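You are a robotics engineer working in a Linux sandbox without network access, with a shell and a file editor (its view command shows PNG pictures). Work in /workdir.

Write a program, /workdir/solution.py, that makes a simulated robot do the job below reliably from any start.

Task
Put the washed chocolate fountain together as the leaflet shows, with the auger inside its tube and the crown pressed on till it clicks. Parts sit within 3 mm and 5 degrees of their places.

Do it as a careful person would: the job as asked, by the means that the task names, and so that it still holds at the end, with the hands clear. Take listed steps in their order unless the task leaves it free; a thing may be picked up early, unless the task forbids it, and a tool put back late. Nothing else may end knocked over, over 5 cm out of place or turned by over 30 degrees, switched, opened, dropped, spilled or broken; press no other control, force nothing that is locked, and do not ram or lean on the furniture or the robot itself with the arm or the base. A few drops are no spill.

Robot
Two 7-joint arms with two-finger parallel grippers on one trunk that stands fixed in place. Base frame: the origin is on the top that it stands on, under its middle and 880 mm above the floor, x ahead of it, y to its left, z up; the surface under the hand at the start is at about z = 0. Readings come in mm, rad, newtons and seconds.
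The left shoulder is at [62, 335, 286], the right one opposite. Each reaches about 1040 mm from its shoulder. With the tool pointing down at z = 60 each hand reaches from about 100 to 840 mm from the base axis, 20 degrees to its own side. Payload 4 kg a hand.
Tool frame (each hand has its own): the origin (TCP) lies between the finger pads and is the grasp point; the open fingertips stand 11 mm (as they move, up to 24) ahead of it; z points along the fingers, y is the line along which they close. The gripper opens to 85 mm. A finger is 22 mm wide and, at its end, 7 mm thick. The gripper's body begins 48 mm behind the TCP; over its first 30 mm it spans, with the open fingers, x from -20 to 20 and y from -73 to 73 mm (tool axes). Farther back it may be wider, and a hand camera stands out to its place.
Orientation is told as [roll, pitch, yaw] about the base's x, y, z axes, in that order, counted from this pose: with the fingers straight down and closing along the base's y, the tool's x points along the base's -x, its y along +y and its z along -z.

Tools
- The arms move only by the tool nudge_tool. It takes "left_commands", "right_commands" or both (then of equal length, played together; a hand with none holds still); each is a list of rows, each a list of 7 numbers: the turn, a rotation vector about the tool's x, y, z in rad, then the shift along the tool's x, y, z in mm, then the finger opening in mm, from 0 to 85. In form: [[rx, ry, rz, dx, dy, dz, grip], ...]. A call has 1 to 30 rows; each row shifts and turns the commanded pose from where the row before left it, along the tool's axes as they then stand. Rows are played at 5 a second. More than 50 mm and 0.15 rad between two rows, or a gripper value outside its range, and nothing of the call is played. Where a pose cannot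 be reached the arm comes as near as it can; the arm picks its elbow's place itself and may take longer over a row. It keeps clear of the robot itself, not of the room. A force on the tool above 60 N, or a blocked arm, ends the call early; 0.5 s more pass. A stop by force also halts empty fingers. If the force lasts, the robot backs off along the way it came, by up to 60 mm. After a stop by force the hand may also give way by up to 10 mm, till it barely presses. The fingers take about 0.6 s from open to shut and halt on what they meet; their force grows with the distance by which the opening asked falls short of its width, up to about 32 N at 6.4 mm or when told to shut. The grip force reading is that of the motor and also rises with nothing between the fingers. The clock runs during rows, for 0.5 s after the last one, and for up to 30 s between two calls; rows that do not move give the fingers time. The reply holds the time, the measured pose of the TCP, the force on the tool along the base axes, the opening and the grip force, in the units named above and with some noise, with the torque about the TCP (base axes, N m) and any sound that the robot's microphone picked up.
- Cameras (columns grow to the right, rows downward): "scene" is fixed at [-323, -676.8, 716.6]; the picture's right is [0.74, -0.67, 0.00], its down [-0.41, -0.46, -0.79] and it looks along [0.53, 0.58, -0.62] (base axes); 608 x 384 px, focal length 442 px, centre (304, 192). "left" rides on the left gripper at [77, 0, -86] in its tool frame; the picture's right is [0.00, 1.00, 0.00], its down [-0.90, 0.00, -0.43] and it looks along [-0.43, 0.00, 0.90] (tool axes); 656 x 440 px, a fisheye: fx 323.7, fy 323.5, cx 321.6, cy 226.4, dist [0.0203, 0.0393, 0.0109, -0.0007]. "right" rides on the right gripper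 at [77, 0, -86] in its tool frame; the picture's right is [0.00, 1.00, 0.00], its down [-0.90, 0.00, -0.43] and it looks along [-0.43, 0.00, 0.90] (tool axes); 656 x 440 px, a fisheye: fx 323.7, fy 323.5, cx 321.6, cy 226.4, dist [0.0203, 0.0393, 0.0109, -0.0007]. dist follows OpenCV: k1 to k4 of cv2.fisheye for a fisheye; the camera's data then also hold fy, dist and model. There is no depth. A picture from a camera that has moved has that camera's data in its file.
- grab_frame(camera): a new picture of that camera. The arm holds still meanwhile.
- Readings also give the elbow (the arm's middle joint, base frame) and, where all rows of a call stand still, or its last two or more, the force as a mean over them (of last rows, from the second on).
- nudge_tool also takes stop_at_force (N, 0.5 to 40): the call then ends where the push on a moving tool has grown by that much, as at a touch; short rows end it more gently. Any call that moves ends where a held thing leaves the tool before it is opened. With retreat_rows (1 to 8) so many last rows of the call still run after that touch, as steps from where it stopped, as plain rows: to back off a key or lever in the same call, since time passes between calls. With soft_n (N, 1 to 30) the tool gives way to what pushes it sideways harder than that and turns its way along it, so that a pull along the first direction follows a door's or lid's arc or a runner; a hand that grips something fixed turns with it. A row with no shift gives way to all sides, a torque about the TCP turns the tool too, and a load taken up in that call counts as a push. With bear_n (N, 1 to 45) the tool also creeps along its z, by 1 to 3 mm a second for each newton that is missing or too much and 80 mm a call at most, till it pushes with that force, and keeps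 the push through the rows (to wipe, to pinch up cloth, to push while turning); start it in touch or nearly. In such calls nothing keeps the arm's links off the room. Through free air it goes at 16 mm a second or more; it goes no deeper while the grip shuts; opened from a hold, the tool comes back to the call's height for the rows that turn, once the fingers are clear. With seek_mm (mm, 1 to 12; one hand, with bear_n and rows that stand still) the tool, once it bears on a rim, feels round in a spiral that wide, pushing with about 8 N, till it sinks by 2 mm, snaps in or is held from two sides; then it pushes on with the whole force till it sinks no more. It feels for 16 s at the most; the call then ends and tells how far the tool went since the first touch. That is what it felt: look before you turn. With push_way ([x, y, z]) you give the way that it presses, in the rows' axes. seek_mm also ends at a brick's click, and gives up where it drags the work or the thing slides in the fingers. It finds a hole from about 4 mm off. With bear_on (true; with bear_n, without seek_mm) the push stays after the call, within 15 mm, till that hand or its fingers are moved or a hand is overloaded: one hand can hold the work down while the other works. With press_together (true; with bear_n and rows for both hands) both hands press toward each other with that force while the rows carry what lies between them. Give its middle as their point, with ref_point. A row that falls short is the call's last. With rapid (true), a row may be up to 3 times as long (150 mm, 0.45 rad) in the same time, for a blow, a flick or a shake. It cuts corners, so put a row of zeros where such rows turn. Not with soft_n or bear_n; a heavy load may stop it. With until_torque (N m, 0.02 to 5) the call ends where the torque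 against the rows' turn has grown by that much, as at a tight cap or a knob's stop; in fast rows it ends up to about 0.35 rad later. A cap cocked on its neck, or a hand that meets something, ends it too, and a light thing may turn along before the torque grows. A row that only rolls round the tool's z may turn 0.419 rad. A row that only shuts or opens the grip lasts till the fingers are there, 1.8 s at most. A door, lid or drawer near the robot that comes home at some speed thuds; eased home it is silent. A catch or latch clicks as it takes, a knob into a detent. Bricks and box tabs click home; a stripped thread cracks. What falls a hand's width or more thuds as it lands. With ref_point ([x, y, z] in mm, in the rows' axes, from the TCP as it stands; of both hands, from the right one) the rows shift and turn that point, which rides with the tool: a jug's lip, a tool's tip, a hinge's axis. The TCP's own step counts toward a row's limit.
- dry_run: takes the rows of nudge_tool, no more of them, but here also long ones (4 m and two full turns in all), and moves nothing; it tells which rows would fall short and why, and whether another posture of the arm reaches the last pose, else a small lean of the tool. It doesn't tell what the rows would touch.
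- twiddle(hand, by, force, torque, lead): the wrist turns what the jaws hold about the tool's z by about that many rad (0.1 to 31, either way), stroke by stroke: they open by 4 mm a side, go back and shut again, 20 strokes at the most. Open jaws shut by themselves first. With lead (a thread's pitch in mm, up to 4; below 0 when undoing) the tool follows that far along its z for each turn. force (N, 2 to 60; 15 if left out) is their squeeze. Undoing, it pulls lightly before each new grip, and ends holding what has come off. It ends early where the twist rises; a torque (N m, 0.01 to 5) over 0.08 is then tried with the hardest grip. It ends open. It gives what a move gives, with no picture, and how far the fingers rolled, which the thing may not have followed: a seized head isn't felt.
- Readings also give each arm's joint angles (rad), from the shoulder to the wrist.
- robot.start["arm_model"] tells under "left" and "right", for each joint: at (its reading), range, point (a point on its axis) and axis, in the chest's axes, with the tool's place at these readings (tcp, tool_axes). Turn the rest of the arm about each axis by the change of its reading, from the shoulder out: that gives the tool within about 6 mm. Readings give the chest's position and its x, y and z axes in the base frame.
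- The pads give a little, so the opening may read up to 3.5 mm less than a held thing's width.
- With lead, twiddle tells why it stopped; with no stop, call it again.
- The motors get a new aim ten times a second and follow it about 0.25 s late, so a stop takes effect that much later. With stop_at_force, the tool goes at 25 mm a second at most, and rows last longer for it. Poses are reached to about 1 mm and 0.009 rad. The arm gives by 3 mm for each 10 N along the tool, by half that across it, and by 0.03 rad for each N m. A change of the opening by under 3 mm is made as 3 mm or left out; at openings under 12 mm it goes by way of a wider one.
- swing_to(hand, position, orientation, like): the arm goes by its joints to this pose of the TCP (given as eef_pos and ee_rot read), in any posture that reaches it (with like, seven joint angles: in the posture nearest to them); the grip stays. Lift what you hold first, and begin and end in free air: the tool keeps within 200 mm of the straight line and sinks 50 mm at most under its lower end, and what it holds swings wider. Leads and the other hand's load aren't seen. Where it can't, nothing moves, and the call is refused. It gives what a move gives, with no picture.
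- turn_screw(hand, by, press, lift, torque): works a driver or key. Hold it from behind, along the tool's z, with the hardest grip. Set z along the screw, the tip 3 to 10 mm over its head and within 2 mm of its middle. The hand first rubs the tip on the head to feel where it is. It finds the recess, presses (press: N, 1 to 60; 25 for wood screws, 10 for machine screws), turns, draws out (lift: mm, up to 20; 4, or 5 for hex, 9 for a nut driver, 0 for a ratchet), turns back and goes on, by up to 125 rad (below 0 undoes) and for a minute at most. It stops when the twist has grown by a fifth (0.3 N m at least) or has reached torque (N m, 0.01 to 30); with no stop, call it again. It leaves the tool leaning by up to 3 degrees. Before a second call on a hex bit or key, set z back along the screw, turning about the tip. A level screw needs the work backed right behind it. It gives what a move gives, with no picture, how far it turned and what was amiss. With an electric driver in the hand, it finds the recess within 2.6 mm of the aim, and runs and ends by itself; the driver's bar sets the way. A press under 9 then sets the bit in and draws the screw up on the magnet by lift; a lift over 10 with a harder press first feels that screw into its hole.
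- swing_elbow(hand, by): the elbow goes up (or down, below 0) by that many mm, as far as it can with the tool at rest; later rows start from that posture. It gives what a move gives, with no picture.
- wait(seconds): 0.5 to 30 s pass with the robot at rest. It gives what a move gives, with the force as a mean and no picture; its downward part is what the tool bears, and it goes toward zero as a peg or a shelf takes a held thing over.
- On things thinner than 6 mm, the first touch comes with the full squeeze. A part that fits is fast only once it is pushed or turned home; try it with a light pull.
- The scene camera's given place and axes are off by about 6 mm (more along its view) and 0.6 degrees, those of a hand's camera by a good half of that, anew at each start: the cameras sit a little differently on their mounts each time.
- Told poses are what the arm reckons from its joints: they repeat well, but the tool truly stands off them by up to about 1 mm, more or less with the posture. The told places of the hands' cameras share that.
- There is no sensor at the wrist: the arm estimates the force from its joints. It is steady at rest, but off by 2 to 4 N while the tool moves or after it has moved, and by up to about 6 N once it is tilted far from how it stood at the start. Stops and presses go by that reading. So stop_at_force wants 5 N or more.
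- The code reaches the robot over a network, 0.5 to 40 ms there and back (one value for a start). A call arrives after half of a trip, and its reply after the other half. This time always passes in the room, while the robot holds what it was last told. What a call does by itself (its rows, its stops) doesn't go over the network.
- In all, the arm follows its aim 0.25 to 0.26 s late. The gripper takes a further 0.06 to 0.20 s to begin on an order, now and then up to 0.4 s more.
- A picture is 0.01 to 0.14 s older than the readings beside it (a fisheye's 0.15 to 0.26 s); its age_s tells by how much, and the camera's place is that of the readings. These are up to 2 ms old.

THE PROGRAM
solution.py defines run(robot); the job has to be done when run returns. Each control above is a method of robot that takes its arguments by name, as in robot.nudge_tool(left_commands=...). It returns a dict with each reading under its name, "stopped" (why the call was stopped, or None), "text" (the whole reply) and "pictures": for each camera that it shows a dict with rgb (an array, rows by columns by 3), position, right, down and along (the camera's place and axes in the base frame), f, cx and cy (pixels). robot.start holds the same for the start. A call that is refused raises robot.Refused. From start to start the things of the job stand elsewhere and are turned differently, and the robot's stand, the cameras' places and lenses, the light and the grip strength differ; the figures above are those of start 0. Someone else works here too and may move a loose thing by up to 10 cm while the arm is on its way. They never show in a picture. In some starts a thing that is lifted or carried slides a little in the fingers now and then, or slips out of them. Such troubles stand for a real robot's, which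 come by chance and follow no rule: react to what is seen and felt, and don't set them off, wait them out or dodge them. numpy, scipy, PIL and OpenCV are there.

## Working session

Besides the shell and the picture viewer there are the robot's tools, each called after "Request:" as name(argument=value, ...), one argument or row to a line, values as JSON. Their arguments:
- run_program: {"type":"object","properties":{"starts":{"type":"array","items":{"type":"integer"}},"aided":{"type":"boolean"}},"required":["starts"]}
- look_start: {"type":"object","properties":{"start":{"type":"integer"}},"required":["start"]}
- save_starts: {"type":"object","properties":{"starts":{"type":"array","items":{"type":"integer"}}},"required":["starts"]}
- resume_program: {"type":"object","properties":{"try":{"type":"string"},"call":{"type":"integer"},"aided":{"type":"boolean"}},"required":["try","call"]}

Start 0 reads:
time_s: 0.0
left_eef_pos: [320.0, 198.1, 291.4]
left_ee_rot: [-0.002, -0.002, 0.0]
left_contact_force: [0.0, 0.0, 0.0]
left_moment: [0.0, 0.0, 0.0]
left_opening: 85.1
left_grasp_force: 0.1
left_joint angles: [0.426, -0.01, -0.038, 1.925, 0.0, 1.227, 2.679]
left_elbow: [58.1, 337.0, 706.9]
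right_eef_pos: [354.5, -443.4, 243.9]
right_ee_rot: [0.0, 0.0, -0.002]
right_contact_force: [0.0, 0.0, 0.0]
right_moment: [0.0, 0.0, 0.0]
right_opening: 85.1
right_grasp_force: 0.0
right_joint angles: [-0.71, 0.112, -0.372, 1.967, 0.045, 1.07, -2.826]
right_elbow: [89.8, -364.1, 704.0]
chest position: [0.0, -0.0, 285.8]
chest axes: [[1.0, 0.0, 0.0], [0.0, 1.0, 0.0], [0.0, 0.0, 1.0]]
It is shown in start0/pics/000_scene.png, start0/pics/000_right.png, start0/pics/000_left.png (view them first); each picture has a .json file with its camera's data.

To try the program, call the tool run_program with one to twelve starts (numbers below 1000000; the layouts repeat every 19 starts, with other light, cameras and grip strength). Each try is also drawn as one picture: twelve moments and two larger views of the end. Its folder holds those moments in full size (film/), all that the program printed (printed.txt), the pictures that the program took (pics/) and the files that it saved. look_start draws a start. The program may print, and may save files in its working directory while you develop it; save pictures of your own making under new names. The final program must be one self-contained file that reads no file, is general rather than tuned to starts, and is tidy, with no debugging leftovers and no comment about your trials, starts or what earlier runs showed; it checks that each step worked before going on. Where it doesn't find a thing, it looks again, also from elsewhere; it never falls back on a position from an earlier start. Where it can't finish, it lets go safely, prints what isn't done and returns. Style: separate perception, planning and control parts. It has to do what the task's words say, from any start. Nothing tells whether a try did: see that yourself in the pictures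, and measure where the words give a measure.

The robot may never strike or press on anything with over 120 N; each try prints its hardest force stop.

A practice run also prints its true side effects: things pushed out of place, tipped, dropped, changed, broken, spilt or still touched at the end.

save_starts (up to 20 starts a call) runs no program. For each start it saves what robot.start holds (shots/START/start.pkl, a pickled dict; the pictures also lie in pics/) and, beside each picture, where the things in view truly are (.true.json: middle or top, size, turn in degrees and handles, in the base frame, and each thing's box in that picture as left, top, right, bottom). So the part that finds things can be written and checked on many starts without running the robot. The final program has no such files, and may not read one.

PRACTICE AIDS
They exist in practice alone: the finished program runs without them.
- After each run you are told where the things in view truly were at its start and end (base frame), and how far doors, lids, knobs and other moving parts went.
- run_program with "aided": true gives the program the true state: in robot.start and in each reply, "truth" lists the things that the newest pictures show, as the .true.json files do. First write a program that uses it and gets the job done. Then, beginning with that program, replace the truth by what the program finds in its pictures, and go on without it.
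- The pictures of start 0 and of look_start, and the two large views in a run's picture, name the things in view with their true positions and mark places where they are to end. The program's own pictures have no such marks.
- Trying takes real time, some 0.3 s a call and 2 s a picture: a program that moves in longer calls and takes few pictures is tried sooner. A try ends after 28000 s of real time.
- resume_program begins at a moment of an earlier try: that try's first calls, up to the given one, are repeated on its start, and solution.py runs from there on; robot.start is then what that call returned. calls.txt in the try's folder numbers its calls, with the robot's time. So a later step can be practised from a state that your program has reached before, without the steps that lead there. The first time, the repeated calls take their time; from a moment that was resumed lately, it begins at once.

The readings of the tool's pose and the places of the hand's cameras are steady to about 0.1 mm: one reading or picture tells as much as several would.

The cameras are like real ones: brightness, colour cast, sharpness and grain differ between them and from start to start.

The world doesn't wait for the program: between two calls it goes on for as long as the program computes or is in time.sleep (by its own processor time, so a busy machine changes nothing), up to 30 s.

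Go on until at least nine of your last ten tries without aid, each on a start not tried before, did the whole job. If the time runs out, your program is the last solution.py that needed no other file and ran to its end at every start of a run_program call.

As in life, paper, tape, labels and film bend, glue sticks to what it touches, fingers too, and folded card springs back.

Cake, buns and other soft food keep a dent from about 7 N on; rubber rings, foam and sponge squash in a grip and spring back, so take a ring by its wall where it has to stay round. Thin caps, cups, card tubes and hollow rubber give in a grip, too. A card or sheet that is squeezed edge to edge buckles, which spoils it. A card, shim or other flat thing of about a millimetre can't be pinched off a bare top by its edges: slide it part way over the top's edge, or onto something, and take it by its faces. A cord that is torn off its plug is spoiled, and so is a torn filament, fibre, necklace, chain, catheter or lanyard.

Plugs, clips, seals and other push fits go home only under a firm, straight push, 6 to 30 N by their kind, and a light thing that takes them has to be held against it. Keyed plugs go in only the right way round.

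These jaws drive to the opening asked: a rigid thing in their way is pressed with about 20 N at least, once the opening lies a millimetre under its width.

```bash
cd /workdir; ls -laR . | head -50; for f in start0/pics/*.json; do echo $f; cat $f; echo; done; nproc; free -g; python3 -c "import numpy, scipy, cv2, PIL; print(numpy.__version__, scipy.__version__, cv2.__version__, PIL.__version__)"; python3 --version; pip list 2>/dev/null
```

```text
.:
total 16
drwxr-xr-x  4 agent agent 4096 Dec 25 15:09 .
drwxr-xr-x 22 root  root  4096 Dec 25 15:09 ..
drwxr-xr-x  2 agent agent 4096 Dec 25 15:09 pics
drwxr-xr-x  3 agent agent 4096 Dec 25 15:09 start0

./pics:
total 8
drwxr-xr-x 2 agent agent 4096 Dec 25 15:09 .
drwxr-xr-x 4 agent agent 4096 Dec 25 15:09 ..

./start0:
total 12
drwxr-xr-x 3 agent agent 4096 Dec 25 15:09 .
drwxr-xr-x 4 agent agent 4096 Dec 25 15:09 ..
drwxr-xr-x 2 agent agent 4096 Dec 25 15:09 pics

./start0/pics:
total 1232
drwxr-xr-x 2 agent agent   4096 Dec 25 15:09 .
drwxr-xr-x 3 agent agent   4096 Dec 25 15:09 ..
-rw-r--r-- 1 agent agent    267 Jan  1  1970 000_left.json
-rw-r--r-- 1 agent agent 440369 Jan  1  1970 000_left.png
-rw-r--r-- 1 agent agent    271 Jan  1  1970 000_right.json
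-rw-r--r-- 1 agent agent 447103 Jan  1  1970 000_right.png
-rw-r--r-- 1 agent agent    195 Jan  1  1970 000_scene.json
-rw-r--r-- 1 agent agent 347413 Jan  1  1970 000_scene.png
start0/pics/000_left.json
{"position": [242.9, 198.7, 377.1], "right": [-0.0001, 1.0, -0.0021], "down": [0.902, 0.001, 0.4316], "along": [0.4316, -0.0018, -0.902], "f": 323.7, "cx": 321.6, "cy": 226.4, "fy": 323.5, "dist": [0.0203, 0.0393, 0.0109, -0.0007], "model": "fisheye", "age_s": 0.224}
start0/pics/000_right.json
{"position": [277.7, -444.5, 330.3], "right": [0.0006, 1.0, -0.0004], "down": [0.9026, -0.0004, 0.4304], "along": [0.4304, -0.0007, -0.9026], "f": 323.7, "cx": 321.6, "cy": 226.4, "fy": 323.5, "dist": [0.0203, 0.0393, 0.0109, -0.0007], "model": "fisheye", "age_s": 0.252}
start0/pics/000_scene.json
{"position": [-323.0, -676.8, 716.6], "right": [0.7424, -0.67, 0.0], "down": [-0.4139, -0.4585, -0.7864], "along": [0.5269, 0.5838, -0.6177], "f": 442.5, "cx": 304.0, "cy": 192.0, "age_s": 0.087}
2
               total        used        free      shared  buff/cache   available
Mem:               3           0           3           0           0           3
Swap:              0           0           0
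2.3.5 1.16.1 4.12.0 12.3.0
Python 3.13.15
```

View /workdir/start0/pics/000_scene.png

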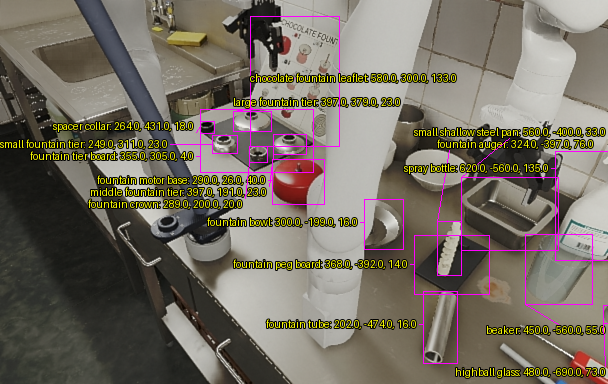

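View /workdir/start0/pics/000_right.png

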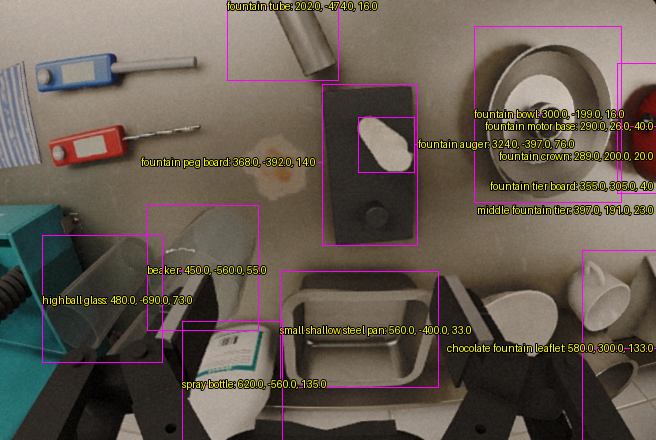

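View /workdir/start0/pics/000_left.png

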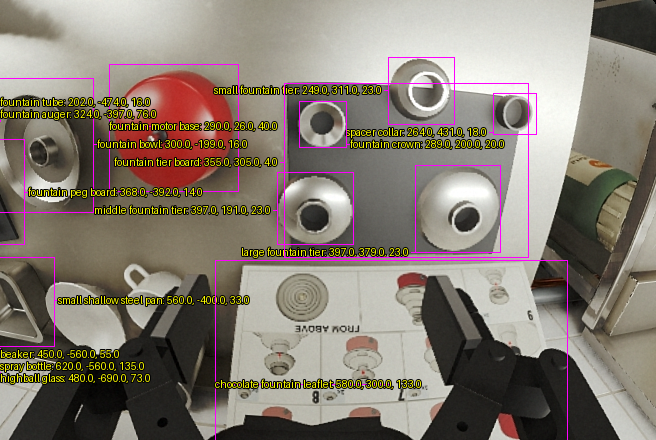

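Request:
save_starts(
  starts=[0,1,2,3,4,5,6,7,8,9,10,11,12,13,14,15,16,17,18],
)

```text
shots/0: start.pkl, pics/000_scene.true.json, pics/000_right.true.json, pics/000_left.true.json
shots/1: start.pkl, pics/000_scene.true.json, pics/000_right.true.json, pics/000_left.true.json
shots/2: start.pkl, pics/000_scene.true.json, pics/000_right.true.json, pics/000_left.true.json
shots/3: start.pkl, pics/000_scene.true.json, pics/000_right.true.json, pics/000_left.true.json
shots/4: start.pkl, pics/000_scene.true.json, pics/000_right.true.json, pics/000_left.true.json
shots/5: start.pkl, pics/000_scene.true.json, pics/000_right.true.json, pics/000_left.true.json
shots/6: start.pkl, pics/000_scene.true.json, pics/000_right.true.json, pics/000_left.true.json
shots/7: start.pkl, pics/000_scene.true.json, pics/000_right.true.json, pics/000_left.true.json
shots/8: start.pkl, pics/000_scene.true.json, pics/000_right.true.json, pics/000_left.true.json
shots/9: start.pkl, pics/000_scene.true.json, pics/000_right.true.json, pics/000_left.true.json
shots/10: start.pkl, pics/000_scene.true.json, pics/000_right.true.json, pics/000_left.true.json
shots/11: start.pkl, pics/000_scene.true.json, pics/000_right.true.json, pics/000_left.true.json
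shots/12: start.pkl, pics/000_scene.true.json, pics/000_right.true.json, pics/000_left.true.json
shots/13: start.pkl, pics/000_scene.true.json, pics/000_right.true.json, pics/000_left.true.json
shots/14: start.pkl, pics/000_scene.true.json, pics/000_right.true.json, pics/000_left.true.json
shots/15: start.pkl, pics/000_scene.true.json, pics/000_right.true.json, pics/000_left.true.json
shots/16: start.pkl, pics/000_scene.true.json, pics/000_right.true.json, pics/000_left.true.json
shots/17: start.pkl, pics/000_scene.true.json, pics/000_right.true.json, pics/000_left.true.json
shots/18: start.pkl, pics/000_scene.true.json, pics/000_right.true.json, pics/000_left.true.json
```

```bash
cd /workdir; ls -R shots/0; cat shots/0/pics/000_scene.true.json; echo; python3 -c "
import pickle
d=pickle.load(open('shots/0/start.pkl','rb'))
for k,v in d.items():
    if k=='pictures':
        for c,p in v.items():
            print(c,{kk:(vv.shape if kk=='rgb' else vv) for kk,vv in p.items()})
    else: print(k,repr(v))
"
```

```text
shots/0:
pics
start.pkl

shots/0/pics:
000_left.json
000_left.png
000_left.true.json
000_right.json
000_right.png
000_right.true.json
000_scene.json
000_scene.png
000_scene.true.json
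{"time_s": 0.0, "things": [{"name": "fountain motor base", "centre": [290.0, 26.0, 40.0], "size": [140.0, 140.0, 80.0], "yaw": -8.0, "tilt": 0, "foot_top_z": [0.0, 80.0], "box": [272, 159, 324, 204]}, {"name": "fountain bowl", "centre": [300.0, -199.0, 16.0], "size": [168.0, 164.0, 32.0], "yaw": -119.0, "tilt": 0, "foot_top_z": [0.0, 32.0], "box": [364, 199, 403, 249]}, {"name": "fountain auger", "centre": [324.0, -397.0, 76.0], "size": [24.0, 24.0, 135.0], "yaw": -84.0, "tilt": 0, "foot_top_z": [8.0, 143.0], "box": [437, 221, 461, 275]}, {"name": "fountain tube", "centre": [202.0, -474.0, 16.0], "size": [33.0, 33.0, 142.0], "yaw": -66.0, "tilt": 90, "foot_top_z": [-7.0, 39.0], "box": [423, 291, 457, 363]}, {"name": "spacer collar", "centre": [264.0, 431.0, 18.0], "size": [42.0, 42.0, 20.0], "yaw": -95.0, "tilt": 0, "foot_top_z": [8.0, 28.0], "box": [200, 121, 214, 133]}, {"name": "large fountain tier", "centre": [397.0, 379.0, 23.0], "size": [120.0, 114.0, 30.0], "yaw": -90.0, "tilt": 0, "foot_top_z": [8.0, 38.0], "box": [233, 111, 271, 131]}, {"name": "middle fountain tier", "centre": [397.0, 191.0, 23.0], "size": [96.0, 91.0, 30.0], "yaw": 177.0, "tilt": 0, "foot_top_z": [8.0, 38.0], "box": [273, 134, 306, 154]}, {"name": "small fountain tier", "centre": [249.0, 311.0, 23.0], "size": [72.0, 68.0, 30.0], "yaw": 143.0, "tilt": 0, "foot_top_z": [8.0, 38.0], "box": [212, 135, 237, 153]}, {"name": "fountain crown", "centre": [289.0, 200.0, 20.0], "size": [50.0, 50.0, 23.0], "yaw": -90.0, "tilt": 0, "foot_top_z": [8.0, 31.0], "box": [249, 146, 267, 162]}, {"name": "fountain peg board", "centre": [368.0, -392.0, 14.0], "size": [90.0, 170.0, 28.0], "yaw": -84.0, "tilt": 0, "foot_top_z": [0.0, 28.0], "box": [414, 235, 489, 294]}, {"name": "beaker", "centre": [450.0, -560.0, 55.0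], "size": [90.0, 90.0, 110.0], "yaw": -90.0, "tilt": 0, "foot_top_z": [0.0, 110.0], "box": [525, 234, 592, 304]}, {"name": "small shallow steel pan", "centre": [560.0, -400.0, 33.0], "size": [156.0, 142.0, 65.0], "yaw": -90.0, "tilt": 0, "foot_top_z": [0.0, 65.0], "box": [461, 177, 558, 250]}, {"name": "fountain tier board", "centre": [355.0, 305.0, 4.0], "size": [290.0, 220.0, 8.0], "yaw": -90.0, "tilt": 0, "foot_top_z": [0.0, 8.0], "box": [200, 109, 313, 172]}, {"name": "spray bottle", "centre": [620.0, -560.0, 135.0], "size": [111.0, 58.0, 270.0], "yaw": 110.0, "tilt": 0, "foot_top_z": [0.0, 270.0], "box": [555, 151, 608, 260]}, {"name": "highball glass", "centre": [480.0, -690.0, 73.0], "size": [64.0, 64.0, 145.0], "yaw": -90.0, "tilt": 0, "foot_top_z": [0.0, 145.0], "box": [603, 305, 608, 323]}, {"name": "chocolate fountain leaflet", "centre": [580.0, 300.0, 133.0], "size": [420.0, 193.0, 265.0], "yaw": -90.0, "tilt": 0, "foot_top_z": [0.0, 265.0], "box": [250, 16, 339, 146]}]}
stopped None
text 'time_s: 0.0\nleft_eef_pos: [320.0, 198.1, 291.4]\nleft_ee_rot: [-0.002, -0.002, 0.0]\nleft_contact_force: [0.0, 0.0, 0.0]\nleft_moment: [0.0, 0.0, 0.0]\nleft_opening: 85.1\nleft_grasp_force: 0.1\nleft_joint angles: [0.426, -0.01, -0.038, 1.925, 0.0, 1.227, 2.679]\nleft_elbow: [58.1, 337.0, 706.9]\nright_eef_pos: [354.5, -443.4, 243.9]\nright_ee_rot: [0.0, 0.0, -0.002]\nright_contact_force: [0.0, 0.0, 0.0]\nright_moment: [0.0, 0.0, 0.0]\nright_opening: 85.1\nright_grasp_force: 0.0\nright_joint angles: [-0.71, 0.112, -0.372, 1.967, 0.045, 1.07, -2.826]\nright_elbow: [89.8, -364.1, 704.0]\nchest position: [0.0, -0.0, 285.8]\nchest axes: [[1.0, 0.0, 0.0], [0.0, 1.0, 0.0], [0.0, 0.0, 1.0]]'
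time_s 0.0
left_eef_pos [320.0, 198.1, 291.4]
left_ee_rot [-0.002, -0.002, 0.0]
left_contact_force [0.0, 0.0, 0.0]
left_moment [0.0, 0.0, 0.0]
left_opening 85.1
left_grasp_force 0.1
left_joint angles [0.426, -0.01, -0.038, 1.925, 0.0, 1.227, 2.679]
left_elbow [58.1, 337.0, 706.9]
right_eef_pos [354.5, -443.4, 243.9]
right_ee_rot [0.0, 0.0, -0.002]
right_contact_force [0.0, 0.0, 0.0]
right_moment [0.0, 0.0, 0.0]
right_opening 85.1
right_grasp_force 0.0
right_joint angles [-0.71, 0.112, -0.372, 1.967, 0.045, 1.07, -2.826]
right_elbow [89.8, -364.1, 704.0]
chest position [0.0, -0.0, 285.8]
chest axes [[1.0, 0.0, 0.0], [0.0, 1.0, 0.0], [0.0, 0.0, 1.0]]
scene {'position': array([-323. , -676.8,  716.6]), 'right': array([ 0.7424, -0.67  ,  0.    ]), 'down': array([-0.4139, -0.4585, -0.7864]), 'along': array([ 0.5269,  0.5838, -0.6177]), 'f': 442.5, 'cx': 304.0, 'cy': 192.0, 'age_s': 0.087, 'rgb': (384, 608, 3)}
right {'position': array([ 277.7, -444.5,  330.3]), 'right': array([ 6.e-04,  1.e+00, -4.e-04]), 'down': array([ 9.026e-01, -4.000e-04,  4.304e-01]), 'along': array([ 4.304e-01, -7.000e-04, -9.026e-01]), 'f': 323.7, 'cx': 321.6, 'cy': 226.4, 'fy': 323.5, 'dist': array([ 0.0203,  0.0393,  0.0109, -0.0007]), 'model': 'fisheye', 'age_s': 0.252, 'rgb': (440, 656, 3)}
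left {'position': array([242.9, 198.7, 377.1]), 'right': array([-1.0e-04,  1.0e+00, -2.1e-03]), 'down': array([0.902 , 0.001 , 0.4316]), 'along': array([ 0.4316, -0.0018, -0.902 ]), 'f': 323.7, 'cx': 321.6, 'cy': 226.4, 'fy': 323.5, 'dist': array([ 0.0203,  0.0393,  0.0109, -0.0007]), 'model': 'fisheye', 'age_s': 0.224, 'rgb': (440, 656, 3)}
arm_model {'left': {'at': [0.42638, -0.011, -0.0377, 1.92457, -0.00087, 1.22644, 2.67838], 'range': [[-3.05433, 3.05433], [-2.19911, 2.19911], [-3.05433, 3.05433], [0.03491, 2.53073], [-3.05433, 3.05433], [-2.04204, 2.04204], [-3.05433, 3.05433]], 'point': [[60.0, 330.0, -128.3], [62.2, 334.9, 0.0], [62.8, 341.7, 210.4], [57.8, 336.9, 420.8], [230.5, 243.4, 350.7], [319.6, 198.5, 315.1], [319.8, 198.2, 147.7]], 'axis': [[0.0, 0.0, -1.0], [0.4136, 0.9105, 0.0], [-0.01, 0.0046, 0.9999], [0.4477, 0.8942, 0.0004], [0.8423, -0.4215, -0.336], [0.4474, 0.8943, -0.0004], [0.0013, -0.0011, -1.0]], 'slides': [False, False, False, False, False, False, False], 'tcp': [319.9, 198.1, 5.6], 'tool_axes': [[-1.0, 0.0007, -0.0013], [0.0007, 1.0, -0.0011], [0.0013, -0.0011, -1.0]]}, 'right': {'at': [-0.70948, 0.1124, -0.37158, 1.96768, 0.04608, 1.06971, -2.82516], 'range': [[-3.05433, 3.05433], [-2.19911, 2.19911], [-3.05433, 3.05433], [0.03491, 2.53073], [-3.05433, 3.05433], [-2.04204, 2.04204], [-3.05433, 3.05433]], 'point': [[60.0, -330.0, -128.3], [56.5, -334.1, 0.0], [70.2, -354.3, 209.1], [90.2, -363.6, 418.4], [266.0, -414.8, 318.5], [354.3, -443.6, 267.6], [354.4, -443.4, 100.2]], 'axis': [[0.0, 0.0, 1.0], [0.6515, 0.7587, 0.0], [-0.085, 0.073, -0.9937], [0.3334, 0.9419, 0.0407], [-0.8331, 0.2741, 0.4805], [0.3127, 0.9499, 0.0003], [0.0001, -0.0004, 1.0]], 'slides': [False, False, False, False, False, False, False], 'tcp': [354.4, -443.3, -41.9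], 'tool_axes': [[-1.0, 0.0017, 0.0001], [0.0017, 1.0, 0.0004], [-0.0001, 0.0004, -1.0]]}}
```

```bash
cd /workdir; cat > truth.py <<'E'
import json,glob
def things(s):
    T={}
    for c in ['scene','left','right']:
        for t in json.load(open(f'shots/{s}/pics/000_{c}.true.json'))['things']:
            T.setdefault(t['name'],t).setdefault('seen',[]).append(c[0])
    return T
if __name__=='__main__':
  import pickle
  for s in range(19):
    T=things(s)
    d=pickle.load(open(f'shots/{s}/start.pkl','rb'))
    print('==',s,d['left_eef_pos'],d['right_eef_pos'],d['chest position'],d['pictures']['scene']['position'])
    for n in sorted(T):
        t=T[n]
        if 'fountain' in n or 'spacer' in n:
            print('  ',n.replace('fountain ','').ljust(18),[int(x) for x in t['centre']],[int(x) for x in t['size']],int(t['yaw']),t['tilt'],''.join(t['seen']))
    print('   others:',[(n,[int(x) for x in T[n]['centre']]) for n in T if not('fountain' in n or 'spacer' in n)])
E
python3 truth.py
```

```text
== 0 [320.0, 198.1, 291.4] [354.5, -443.4, 243.9] [0.0, -0.0, 285.8] [-323.  -676.8  716.6]
   chocolate leaflet  [580, 300, 133] [420, 193, 265] -90 0 slr
   auger              [324, -397, 76] [24, 24, 135] -84 0 slr
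   bowl               [300, -199, 16] [168, 164, 32] -119 0 slr
   crown              [289, 200, 20] [50, 50, 23] -90 0 slr
   motor base         [290, 26, 40] [140, 140, 80] -8 0 slr
   peg board          [368, -392, 14] [90, 170, 28] -84 0 slr
   tier board         [355, 305, 4] [290, 220, 8] -90 0 slr
   tube               [202, -474, 16] [33, 33, 142] -66 90 slr
   large tier         [397, 379, 23] [120, 114, 30] -90 0 slr
   middle tier        [397, 191, 23] [96, 91, 30] 177 0 slr
   small tier         [249, 311, 23] [72, 68, 30] 143 0 slr
   spacer collar      [264, 431, 18] [42, 42, 20] -95 0 slr
   others: [('beaker', [450, -560, 55]), ('small shallow steel pan', [560, -400, 33]), ('spray bottle', [620, -560, 135]), ('highball glass', [480, -690, 73])]
== 1 [322.0, 194.7, 308.8] [355.0, -442.6, 244.2] [-0.1, -0.2, 285.7] [-496.4 -743.3  960.4]
   auger              [293, -438, 76] [24, 24, 135] -97 0 slr
   bowl               [251, -194, 16] [168, 164, 32] 90 0 slr
   crown              [292, 164, 20] [50, 50, 23] -46 0 slr
   motor base         [272, 42, 40] [140, 140, 80] -91 0 slr
   peg board          [338, -443, 14] [90, 170, 28] -97 0 slr
   tier board         [345, 290, 4] [290, 220, 8] -90 0 slr
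   tube               [426, -321, 71] [33, 33, 142] 88 0 slr
   large tier         [404, 331, 23] [120, 114, 30] 174 0 slr
   middle tier        [400, 205, 23] [96, 91, 30] -90 0 slr
   small tier         [280, 290, 23] [72, 68, 30] -90 0 slr
   spacer collar      [323, 447, 15] [42, 42, 20] -56 15 slr
   others: [('beaker', [450, -560, 55]), ('small shallow steel pan', [560, -400, 33]), ('spray bottle trigger', [633, -594, 225]), ('spray bottle', [620, -560, 135]), ('highball glass', [480, -690, 73])]
== 2 [324.4, 190.0, 265.1] [354.5, -443.1, 244.2] [0.1, 0.0, 285.8] [-346.9 -661.9  587.4]
   chocolate leaflet  [579, 289, 133] [420, 193, 265] -91 0 slr
   auger              [242, -410, 76] [24, 24, 135] -92 0 slr
   bowl               [324, -183, 16] [168, 164, 32] 12 0 slr
   crown              [301, 161, 20] [50, 50, 23] 112 0 slr
   motor base         [338, 13, 40] [140, 140, 80] 168 0 slr
   peg board          [287, -412, 14] [90, 170, 28] -92 0 slr
   tier board         [340, 288, 4] [290, 220, 8] -90 0 slr
   tube               [265, -317, 71] [33, 33, 142] -1 0 slr
   large tier         [383, 363, 23] [120, 114, 30] -90 0 slr
   middle tier        [394, 203, 23] [96, 91, 30] -90 0 slr
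   small tier         [275, 289, 23] [72, 68, 30] -90 0 slr
   spacer collar      [251, 420, 18] [42, 42, 20] -54 0 slr
   others: [('beaker', [450, -560, 55]), ('small shallow steel pan', [560, -400, 33]), ('spray bottle', [620, -560, 135]), ('highball glass', [480, -690, 73])]
== 3 [300.2, 226.7, 306.3] [354.6, -443.0, 244.7] [0.1, -0.1, 285.9] [161.7 924.4 483.2]
   chocolate leaflet  [580, 300, 133] [420, 193, 265] -90 0 slr
   auger              [316, -424, 76] [24, 24, 135] -91 0 slr
   bowl               [259, -187, 16] [168, 164, 32] 131 0 slr
   crown              [254, 216, 20] [50, 50, 23] 99 0 slr
   motor base         [346, 51, 40] [140, 140, 80] -85 0 slr
   peg board          [361, -425, 14] [90, 170, 28] -91 0 slr
   tier board         [340, 307, 4] [290, 220, 8] -92 0 slr
   tube               [285, -342, 71] [33, 33, 142] 109 0 slr
   large tier         [385, 381, 23] [120, 114, 30] -92 0 slr
   middle tier        [392, 221, 23] [96, 91, 30] -92 0 slr
   small tier         [252, 320, 23] [72, 68, 30] 134 0 slr
   spacer collar      [269, 420, 18] [42, 42, 20] -92 0 slr
   others: [('beaker', [450, -560, 55]), ('small shallow steel pan', [560, -400, 33]), ('spray bottle', [620, -560, 135]), ('highball glass', [480, -690, 73])]
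== 4 [264.4, 267.7, 265.2] [278.4, -560.2, 244.2] [0.1, 0.2, 285.7] [-303.9 -592.1  905.4]
   auger              [247, -350, 76] [24, 24, 135] -107 0 slr
   bowl               [205, -153, 16] [168, 164, 32] 40 0 slr
   crown              [193, 226, 20] [50, 50, 23] -164 0 slr
   motor base         [294, 76, 40] [140, 140, 80] 170 0 slr
   tier board         [295, 340, 4] [290, 220, 8] -90 0 slr
   tube               [276, -518, 16] [33, 33, 142] 161 90 slr
   large tier         [337, 415, 23] [120, 114, 30] -90 0 slr
   middle tier        [329, 293, 23] [96, 91, 30] -4 0 slr
   small tier         [180, 343, 22] [72, 68, 30] -124 17 slr
   spacer collar      [228, 490, 17] [42, 42, 20] -107 21 slr
   others: [('beaker', [400, -510, 55]), ('highball glass', [430, -640, 73]), ('probe thermometer', [284, -624, 9]), ('probe thermometer power button', [278, -705, 22]), ('hardness meter', [202, -625, 9]), ('hardness meter power button', [203, -707, 22])]
== 5 [472.1, 485.7, 244.3] [278.5, -560.4, 244.5] [0.0, -0.0, 285.6] [-178.2 1043.4  976.1]
   chocolate leaflet  [530, 250, 133] [420, 193, 265] -90 0 slr
   auger              [207, -481, 76] [24, 24, 135] -95 0 slr
   bowl               [207, -269, 16] [168, 164, 32] -90 0 slr
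   crown              [211, 174, 20] [50, 50, 23] 5 0 slr
   motor base         [278, -69, 40] [140, 140, 80] -112 0 slr
   peg board          [252, -485, 14] [90, 170, 28] -95 0 slr
   tube               [354, -387, 71] [33, 33, 142] 139 0 slr
   large tier         [335, 320, 23] [120, 114, 30] -93 0 slr
   middle tier        [325, 187, 23] [96, 91, 30] 90 0 slr
   small tier         [224, 251, 23] [72, 68, 30] -93 0 slr
   spacer collar      [179, 394, 15] [42, 42, 20] -117 14 slr
   others: [('beaker', [400, -610, 55]), ('highball glass', [430, -740, 73]), ('probe thermometer', [277, -723, 9]), ('hardness meter', [197, -723, 9]), ('probe thermometer power button', [282, -804, 22])]
== 6 [270.9, 261.3, 327.2] [278.5, -559.8, 244.5] [0.0, -0.0, 285.7] [  5.8 737.7 876.6]
   auger              [261, -392, 76] [24, 24, 135] -89 0 slr
   bowl               [250, -122, 16] [168, 164, 32] 2 0 slr
   crown              [267, 223, 20] [50, 50, 23] -12 0 slr
   motor base         [269, 70, 40] [140, 140, 80] -70 0 slr
   peg board          [306, -391, 14] [90, 170, 28] -89 0 slr
   tube               [361, -280, 71] [33, 33, 142] 10 0 slr
   large tier         [342, 418, 23] [120, 114, 30] -88 0 slr
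   middle tier        [359, 258, 23] [96, 91, 30] -88 0 slr
   small tier         [207, 352, 23] [72, 68, 30] -93 0 slr
   spacer collar      [226, 462, 18] [42, 42, 20] 87 0 slr
   others: [('beaker', [400, -510, 55]), ('highball glass', [430, -640, 73]), ('probe thermometer', [277, -623, 9]), ('probe thermometer power button', [282, -704, 22]), ('hardness meter', [197, -623, 9]), ('hardness meter power button', [193, -704, 22])]
== 7 [225.6, 768.7, 261.6] [278.3, -560.2, 244.4] [-0.1, 0.0, 285.8] [-317.  -787.6  743.9]
   auger              [274, -371, 76] [24, 24, 135] -92 0 slr
   bowl               [227, -175, 16] [168, 164, 32] -173 0 slr
   crown              [185, 268, 20] [50, 50, 23] -26 0 slr
   motor base         [291, 51, 40] [140, 140, 80] 22 0 slr
   tube               [307, -512, 17] [33, 33, 142] 0 90 slr
   large tier         [353, 411, 23] [120, 114, 30] -5 0 slr
   middle tier        [329, 269, 23] [96, 91, 30] -97 0 slr
   small tier         [220, 368, 23] [72, 68, 30] -97 0 slr
   spacer collar      [196, 486, 18] [42, 42, 20] -97 0 slr
   others: [('beaker', [400, -510, 55]), ('highball glass', [430, -640, 73]), ('probe thermometer', [273, -623, 9]), ('probe thermometer power button', [285, -703, 22]), ('hardness meter', [197, -623, 9]), ('hardness meter power button', [193, -704, 22]), ('spray bottle trigger', [583, -544, 225])]
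== 8 [335.6, 314.0, 268.5] [354.4, -442.7, 244.6] [-0.1, 0.0, 285.7] [-395.3 -590.   744.2]
   auger              [243, -353, 76] [24, 24, 135] -61 0 slr
   bowl               [346, -95, 16] [168, 164, 32] 0 0 slr
   crown              [271, 261, 20] [50, 50, 23] -90 0 slr
   motor base         [292, 107, 40] [140, 140, 80] -87 0 slr
   peg board          [282, -331, 14] [90, 170, 28] -61 0 slr
   tier board         [336, 366, 4] [290, 220, 8] -90 0 slr
   tube               [366, -436, 16] [33, 33, 142] 25 90 slr
   large tier         [391, 518, 22] [120, 114, 30] -77 9 slr
   middle tier        [391, 281, 23] [96, 91, 30] -90 0 slr
   small tier         [271, 366, 23] [72, 68, 30] -90 0 slr
   spacer collar      [275, 450, 18] [42, 42, 20] -147 0 slr
   others: [('beaker', [457, -478, 55]), ('highball glass', [480, -590, 73]), ('spray bottle trigger', [633, -494, 225]), ('probe thermometer', [327, -573, 9]), ('spray bottle', [620, -460, 135])]
== 9 [318.8, 199.9, 260.4] [354.5, -442.9, 244.8] [0.1, -0.0, 285.8] [111.2 908.  529.3]
   chocolate leaflet  [580, 300, 133] [420, 193, 265] -90 0 slr
   auger              [276, -404, 76] [24, 24, 135] -66 0 slr
   bowl               [247, -194, 16] [168, 164, 32] 178 0 slr
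   crown              [289, 178, 20] [50, 50, 23] -87 0 slr
   motor base         [262, 11, 40] [140, 140, 80] -60 0 slr
   peg board          [317, -386, 14] [90, 170, 28] -66 0 slr
   tier board         [349, 286, 4] [290, 220, 8] -87 0 slr
   tube               [381, -401, 79] [33, 33, 142] 107 0 slr
   large tier         [387, 363, 23] [120, 114, 30] -87 0 slr
   middle tier        [396, 204, 23] [96, 91, 30] -91 0 slr
   small tier         [256, 279, 23] [72, 68, 30] -173 0 slr
   spacer collar      [253, 423, 18] [42, 42, 20] -112 0 slr
   others: [('beaker', [450, -560, 55]), ('small shallow steel pan', [560, -400, 33]), ('spray bottle trigger', [633, -594, 225]), ('spray bottle', [620, -560, 135])]
== 10 [246.7, 614.9, 326.7] [354.5, -443.0, 244.4] [0.0, 0.0, 285.8] [-256.9 -396.7  926.2]
   auger              [326, -449, 76] [24, 24, 135] -80 0 slr
   bowl               [321, -179, 16] [168, 164, 32] 102 0 slr
   crown              [278, 163, 20] [50, 50, 23] -114 0 slr
   motor base         [282, 34, 40] [140, 140, 80] -97 0 slr
   peg board          [371, -441, 14] [90, 170, 28] -80 0 slr
   tube               [394, -338, 71] [33, 33, 142] -16 0 slr
   large tier         [380, 371, 23] [120, 114, 30] -87 0 slr
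   middle tier        [402, 212, 23] [96, 91, 30] -87 0 slr
   small tier         [277, 289, 23] [72, 68, 30] -87 0 slr
   spacer collar      [242, 436, 17] [42, 42, 20] 27 22 slr
   others: [('beaker', [450, -560, 55]), ('small shallow steel pan', [560, -400, 33]), ('spray bottle', [620, -560, 135]), ('highball glass', [480, -690, 73]), ('probe thermometer', [327, -673, 9]), ('hardness meter', [247, -673, 9])]
== 11 [308.4, 215.7, 363.5] [372.6, -52.2, 271.3] [0.1, 0.0, 285.7] [128.1 824.8 686.5]
   chocolate leaflet  [574, 285, 133] [420, 193, 265] -90 0 slr
   auger              [302, -410, 76] [24, 24, 135] -76 0 slr
   bowl               [278, -168, 16] [168, 164, 32] 86 0 slr
   crown              [243, 186, 20] [50, 50, 23] -34 0 slr
   motor base         [289, 15, 40] [140, 140, 80] -95 0 slr
   peg board          [345, -399, 14] [90, 170, 28] -76 0 slr
   tier board         [343, 297, 4] [290, 220, 8] -88 0 slr
   tube               [363, -534, 16] [33, 33, 142] 12 90 slr
   large tier         [382, 374, 23] [120, 114, 30] -88 0 slr
   middle tier        [372, 186, 23] [96, 91, 30] 179 0 slr
   small tier         [278, 295, 23] [72, 68, 30] -88 0 slr
   spacer collar      [225, 380, 17] [42, 42, 20] -4 21 slr
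   others: [('coffee cup', [518, -47, 33]), ('cutlery pot', [625, -40, 65]), ('soup bowl', [575, -195, 28])]
== 12 [361.1, 284.5, 369.7] [354.0, -443.2, 244.2] [0.0, -0.1, 285.7] [-538.8 -771.7  889.1]
   chocolate leaflet  [580, 287, 133] [420, 193, 265] -89 0 slr
   auger              [273, -385, 76] [24, 24, 135] -83 0 slr
   bowl               [267, -180, 16] [168, 164, 32] 77 0 slr
   crown              [261, 181, 20] [50, 50, 23] 10 0 slr
   motor base         [285, 17, 40] [140, 140, 80] 97 0 slr
   peg board          [318, -380, 14] [90, 170, 28] -83 0 slr
   tube               [250, -229, 39] [33, 33, 142] 18 106 slr
   large tier         [388, 394, 23] [120, 114, 30] -7 0 slr
   middle tier        [373, 214, 23] [96, 91, 30] -94 0 slr
   small tier         [260, 307, 23] [72, 68, 30] -94 0 slr
   spacer collar      [258, 418, 18] [42, 42, 20] -94 0 slr
   others: [('beaker', [450, -560, 55]), ('small shallow steel pan', [560, -400, 33]), ('spray bottle', [620, -560, 135]), ('highball glass', [480, -690, 73]), ('probe thermometer', [327, -673, 9])]
== 13 [250.1, 280.8, 357.1] [278.4, -560.3, 244.2] [-0.3, 0.1, 285.8] [-353.6 -538.   912.9]
   auger              [277, -349, 76] [24, 24, 135] -89 0 slr
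   bowl               [238, -159, 16] [168, 164, 32] 50 0 slr
   crown              [230, 218, 20] [50, 50, 23] -92 0 slr
   motor base         [176, 62, 40] [140, 140, 80] -9 0 slr
   peg board          [322, -348, 14] [90, 170, 28] -89 0 slr
   tube               [336, -426, 71] [33, 33, 142] 141 0 slr
   large tier         [350, 448, 23] [120, 114, 30] -5 0 slr
   middle tier        [349, 306, 23] [96, 91, 30] -61 0 slr
   small tier         [213, 346, 23] [72, 68, 30] -166 0 slr
   spacer collar      [191, 460, 15] [42, 42, 20] -11 16 slr
   others: [('beaker', [400, -510, 55]), ('highball glass', [430, -640, 73]), ('probe thermometer', [277, -623, 9]), ('probe thermometer power button', [282, -704, 22]), ('hardness meter', [197, -623, 9]), ('hardness meter power button', [193, -704, 22])]
== 14 [333.4, 174.8, 369.8] [354.6, -442.9, 244.5] [0.0, 0.0, 285.8] [102.5 819.1 739.1]
   auger              [261, -444, 76] [24, 24, 135] -89 0 slr
   bowl               [290, -217, 16] [168, 164, 32] 179 0 slr
   crown              [280, 185, 20] [50, 50, 23] -90 0 slr
   motor base         [346, -23, 40] [140, 140, 80] 170 0 slr
   peg board          [306, -443, 14] [90, 170, 28] -89 0 slr
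   tube               [324, -466, 79] [33, 33, 142] -178 0 slr
   large tier         [397, 358, 23] [120, 114, 30] 102 0 slr
   middle tier        [400, 205, 23] [96, 91, 30] -90 0 slr
   small tier         [228, 313, 22] [72, 68, 30] 143 15 slr
   spacer collar      [233, 432, 15] [42, 42, 20] 85 14 slr
   others: [('beaker', [450, -560, 55]), ('small shallow steel pan', [560, -400, 33]), ('spray bottle', [620, -560, 135]), ('highball glass', [480, -690, 73]), ('probe thermometer', [327, -673, 9]), ('hardness meter', [247, -673, 9])]
== 15 [363.7, 281.9, 338.7] [354.9, -443.0, 244.6] [0.0, 0.2, 285.8] [ 29.9 779.3 741.3]
   chocolate leaflet  [580, 300, 133] [420, 193, 265] -90 0 slr
   auger              [276, -429, 76] [24, 24, 135] -66 0 slr
   bowl               [288, -190, 16] [168, 164, 32] -98 0 slr
   crown              [308, 171, 20] [50, 50, 23] 54 0 slr
   motor base         [267, 24, 40] [140, 140, 80] -102 0 slr
   peg board          [317, -411, 14] [90, 170, 28] -66 0 slr
   tier board         [348, 286, 4] [290, 220, 8] -86 0 slr
   tube               [350, -355, 79] [33, 33, 142] 117 0 slr
   large tier         [385, 363, 23] [120, 114, 30] -86 0 slr
   middle tier        [409, 205, 23] [96, 91, 30] -86 0 slr
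   small tier         [275, 306, 23] [72, 68, 30] -105 0 slr
   spacer collar      [256, 431, 16] [42, 42, 20] 3 19 slr
   others: [('beaker', [450, -560, 55]), ('small shallow steel pan', [560, -400, 33]), ('spray bottle', [620, -560, 135]), ('highball glass', [480, -690, 73])]
== 16 [313.2, 208.7, 357.7] [354.3, -442.7, 244.0] [0.1, 0.0, 285.9] [-228.4 -616.2  957.1]
   auger              [279, -404, 76] [24, 24, 135] -91 0 slr
   bowl               [294, -193, 16] [168, 164, 32] 128 0 slr
   crown              [266, 188, 20] [50, 50, 23] -89 0 slr
   motor base         [277, 34, 40] [140, 140, 80] -94 0 slr
   peg board          [324, -404, 14] [90, 170, 28] -91 0 slr
   tube               [343, -539, 17] [33, 33, 142] 178 90 slr
   large tier         [370, 370, 23] [120, 114, 30] -89 0 slr
   middle tier        [386, 210, 23] [96, 91, 30] -89 0 slr
   small tier         [246, 299, 23] [72, 68, 30] 102 0 slr
   spacer collar      [233, 427, 18] [42, 42, 20] 45 0 slr
   others: [('beaker', [450, -560, 55]), ('small shallow steel pan', [560, -400, 33]), ('spray bottle trigger', [633, -594, 225]), ('spray bottle', [620, -560, 135]), ('highball glass', [480, -690, 73]), ('probe thermometer', [325, -673, 9])]
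== 17 [303.9, 221.1, 286.2] [354.4, -442.8, 244.1] [0.0, -0.1, 285.9] [-480.9  890.3  882.8]
   auger              [258, -405, 76] [24, 24, 135] -102 0 slr
   bowl               [266, -232, 16] [168, 164, 32] -72 0 slr
   crown              [247, 196, 20] [50, 50, 23] -100 0 slr
   motor base         [335, 2, 40] [140, 140, 80] -85 0 slr
   peg board          [302, -414, 14] [90, 170, 28] -102 0 slr
   tier board         [329, 288, 4] [290, 220, 8] -100 0 slr
   tube               [298, -435, 79] [33, 33, 142] -101 0 slr
   large tier         [384, 354, 23] [120, 114, 30] -100 0 slr
   middle tier        [369, 195, 23] [96, 91, 30] -100 0 slr
   small tier         [262, 284, 23] [72, 68, 30] -103 0 slr
   spacer collar      [230, 410, 16] [42, 42, 20] 140 17 slr
   others: [('beaker', [450, -560, 55]), ('small shallow steel pan', [560, -400, 33]), ('spray bottle trigger', [633, -594, 225]), ('spray bottle', [620, -560, 135]), ('highball glass', [480, -690, 73])]
== 18 [231.5, 623.9, 341.1] [354.3, -442.9, 244.0] [0.0, -0.1, 285.9] [-244.2 -462.1  947.4]
   auger              [285, -400, 76] [24, 24, 135] -90 0 slr
   bowl               [258, -218, 16] [168, 164, 32] -50 0 slr
   crown              [280, 185, 20] [50, 50, 23] -90 0 slr
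   motor base         [258, 40, 40] [140, 140, 80] -98 0 slr
   peg board          [330, -400, 14] [90, 170, 28] -90 0 slr
   tube               [352, -483, 71] [33, 33, 142] 52 0 slr
   large tier         [404, 391, 23] [120, 114, 30] 180 0 slr
   middle tier        [380, 202, 23] [96, 91, 30] -18 0 slr
   small tier         [251, 304, 23] [72, 68, 30] 50 0 slr
   spacer collar      [232, 424, 15] [42, 42, 20] 15 16 slr
   others: [('beaker', [450, -560, 55]), ('small shallow steel pan', [560, -400, 33]), ('spray bottle', [620, -560, 135]), ('highball glass', [480, -690, 73]), ('probe thermometer', [327, -673, 9]), ('hardness meter', [247, -673, 9])]
```

```bash
cd /workdir; cat > mont.py <<'E'
import sys,cv2,numpy as np
def mont(files,out,cols,scale=1.0,labels=None):
    ims=[cv2.imread(f) if isinstance(f,str) else f for f in files]
    ims=[cv2.resize(i,None,fx=scale,fy=scale,interpolation=cv2.INTER_AREA if scale<1 else cv2.INTER_CUBIC) for i in ims]
    h=max(i.shape[0] for i in ims);w=max(i.shape[1] for i in ims)
    rows=(len(ims)+cols-1)//cols
    M=np.zeros((rows*h,cols*w,3),np.uint8)
    for k,i in enumerate(ims):
        r,c=divmod(k,cols);M[r*h:r*h+i.shape[0],c*w:c*w+i.shape[1]]=i
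        if labels: cv2.putText(M,str(labels[k]),(c*w+4,r*h+16),0,0.5,(0,255,255),1,cv2.LINE_AA)
    cv2.imwrite(out,M)
if __name__=='__main__':
    mont(sys.argv[4:],sys.argv[1],int(sys.argv[2]),float(sys.argv[3]),[f.split('/')[-1][:-4] for f in sys.argv[4:]])
E
mkdir -p v; python3 -c "
from mont import mont
mont([f'shots/{s}/pics/000_{c}.png' for s in range(0,3) for c in ['scene','right','left']],'v/a.png',3,1)
"
```

```text
(no output)
```

View /workdir/v/a.png

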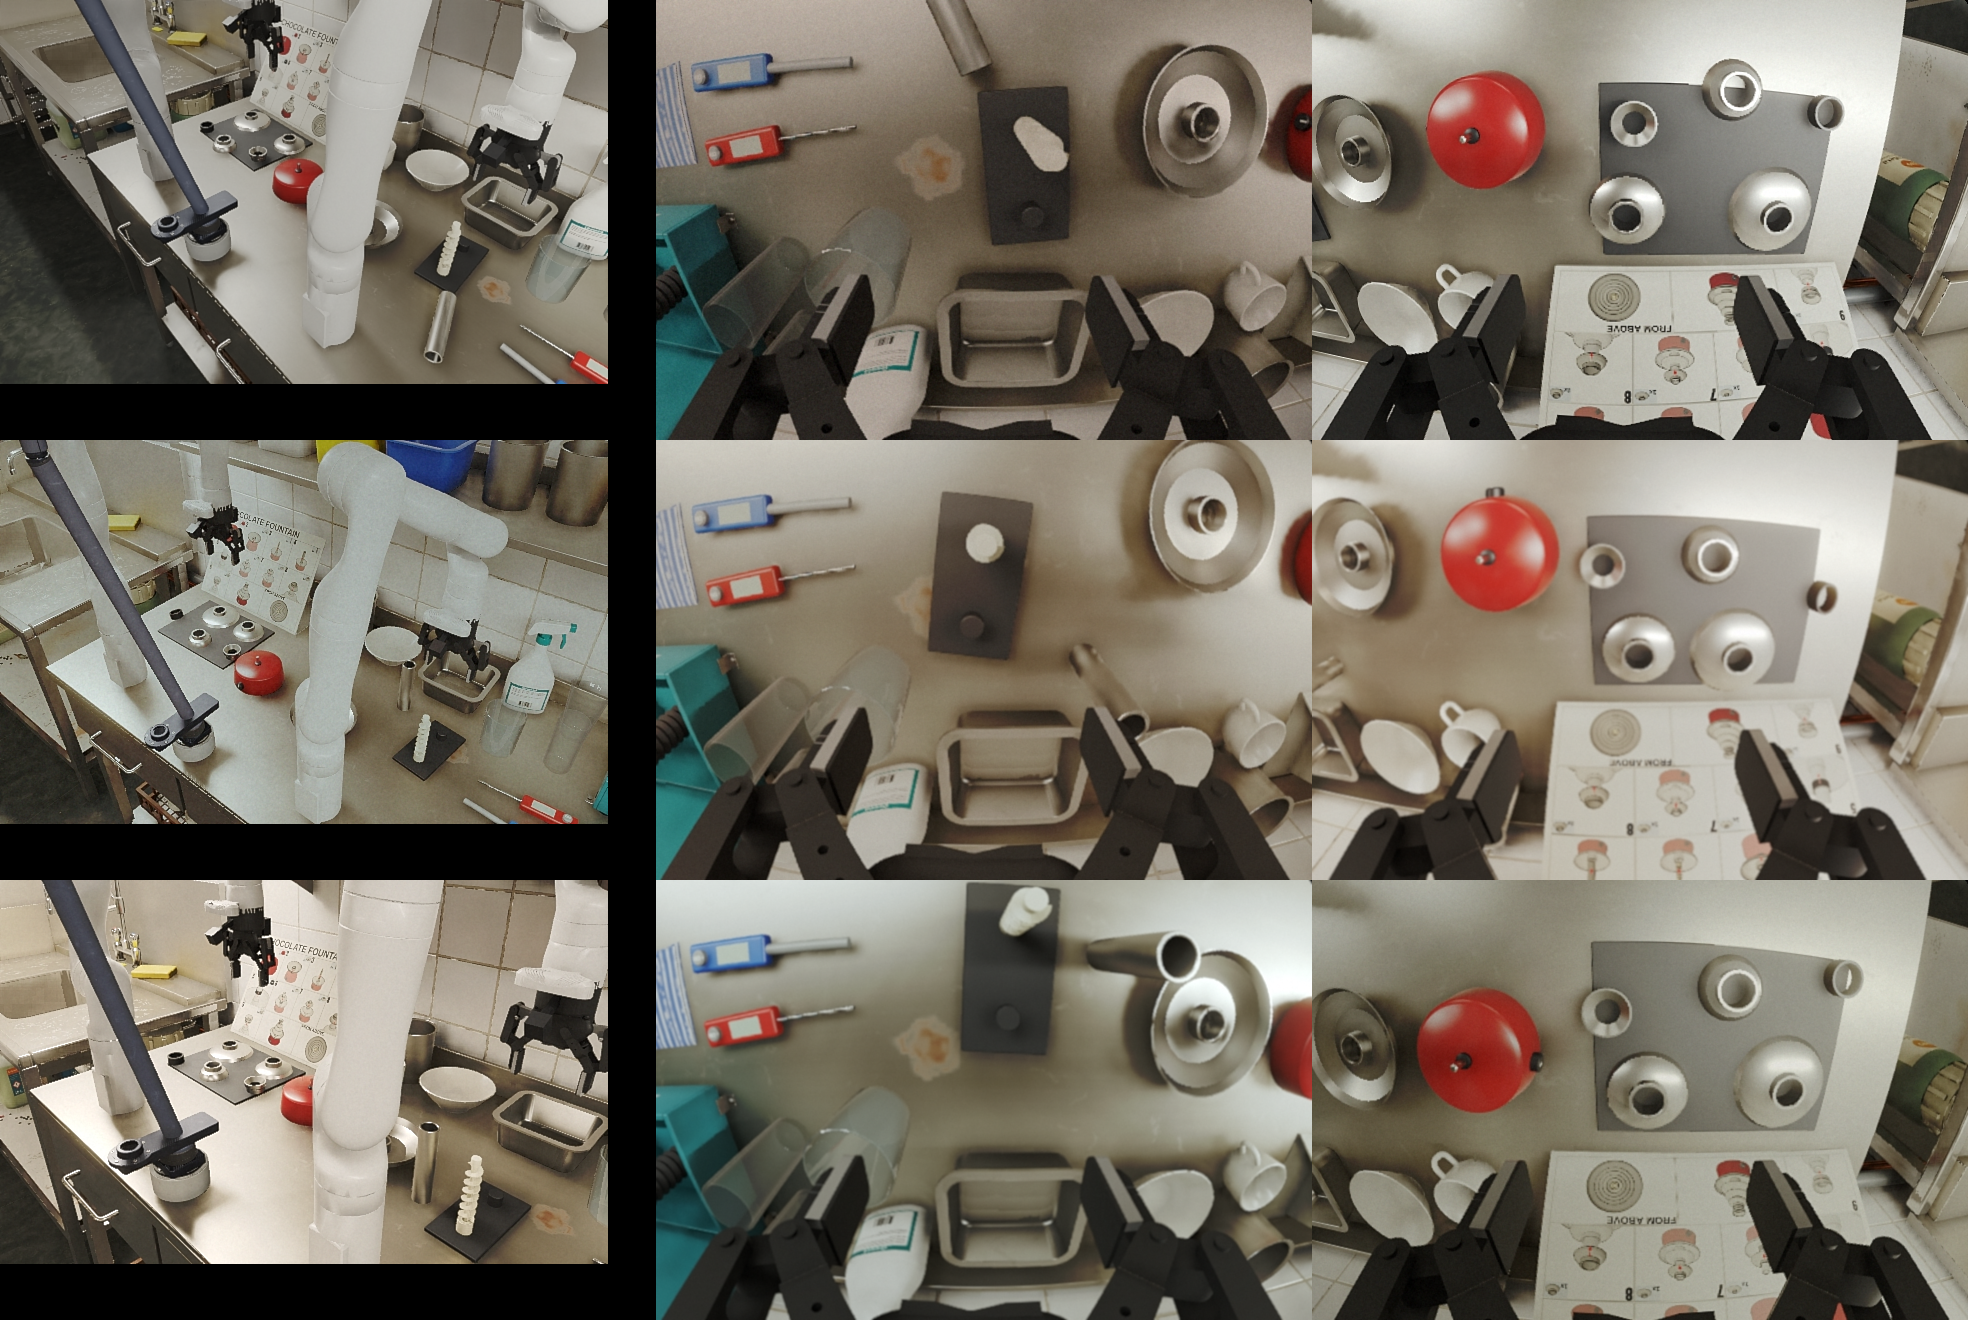

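```bash
cd /workdir; python3 -c "
from mont import mont
S=range(3,19)
mont([f'shots/{s}/pics/000_right.png' for s in S],'v/a.png',4,0.72,list(S))
mont([f'shots/{s}/pics/000_left.png' for s in S],'v/b.png',4,0.72,list(S))
"
```

```text
(no output)
```

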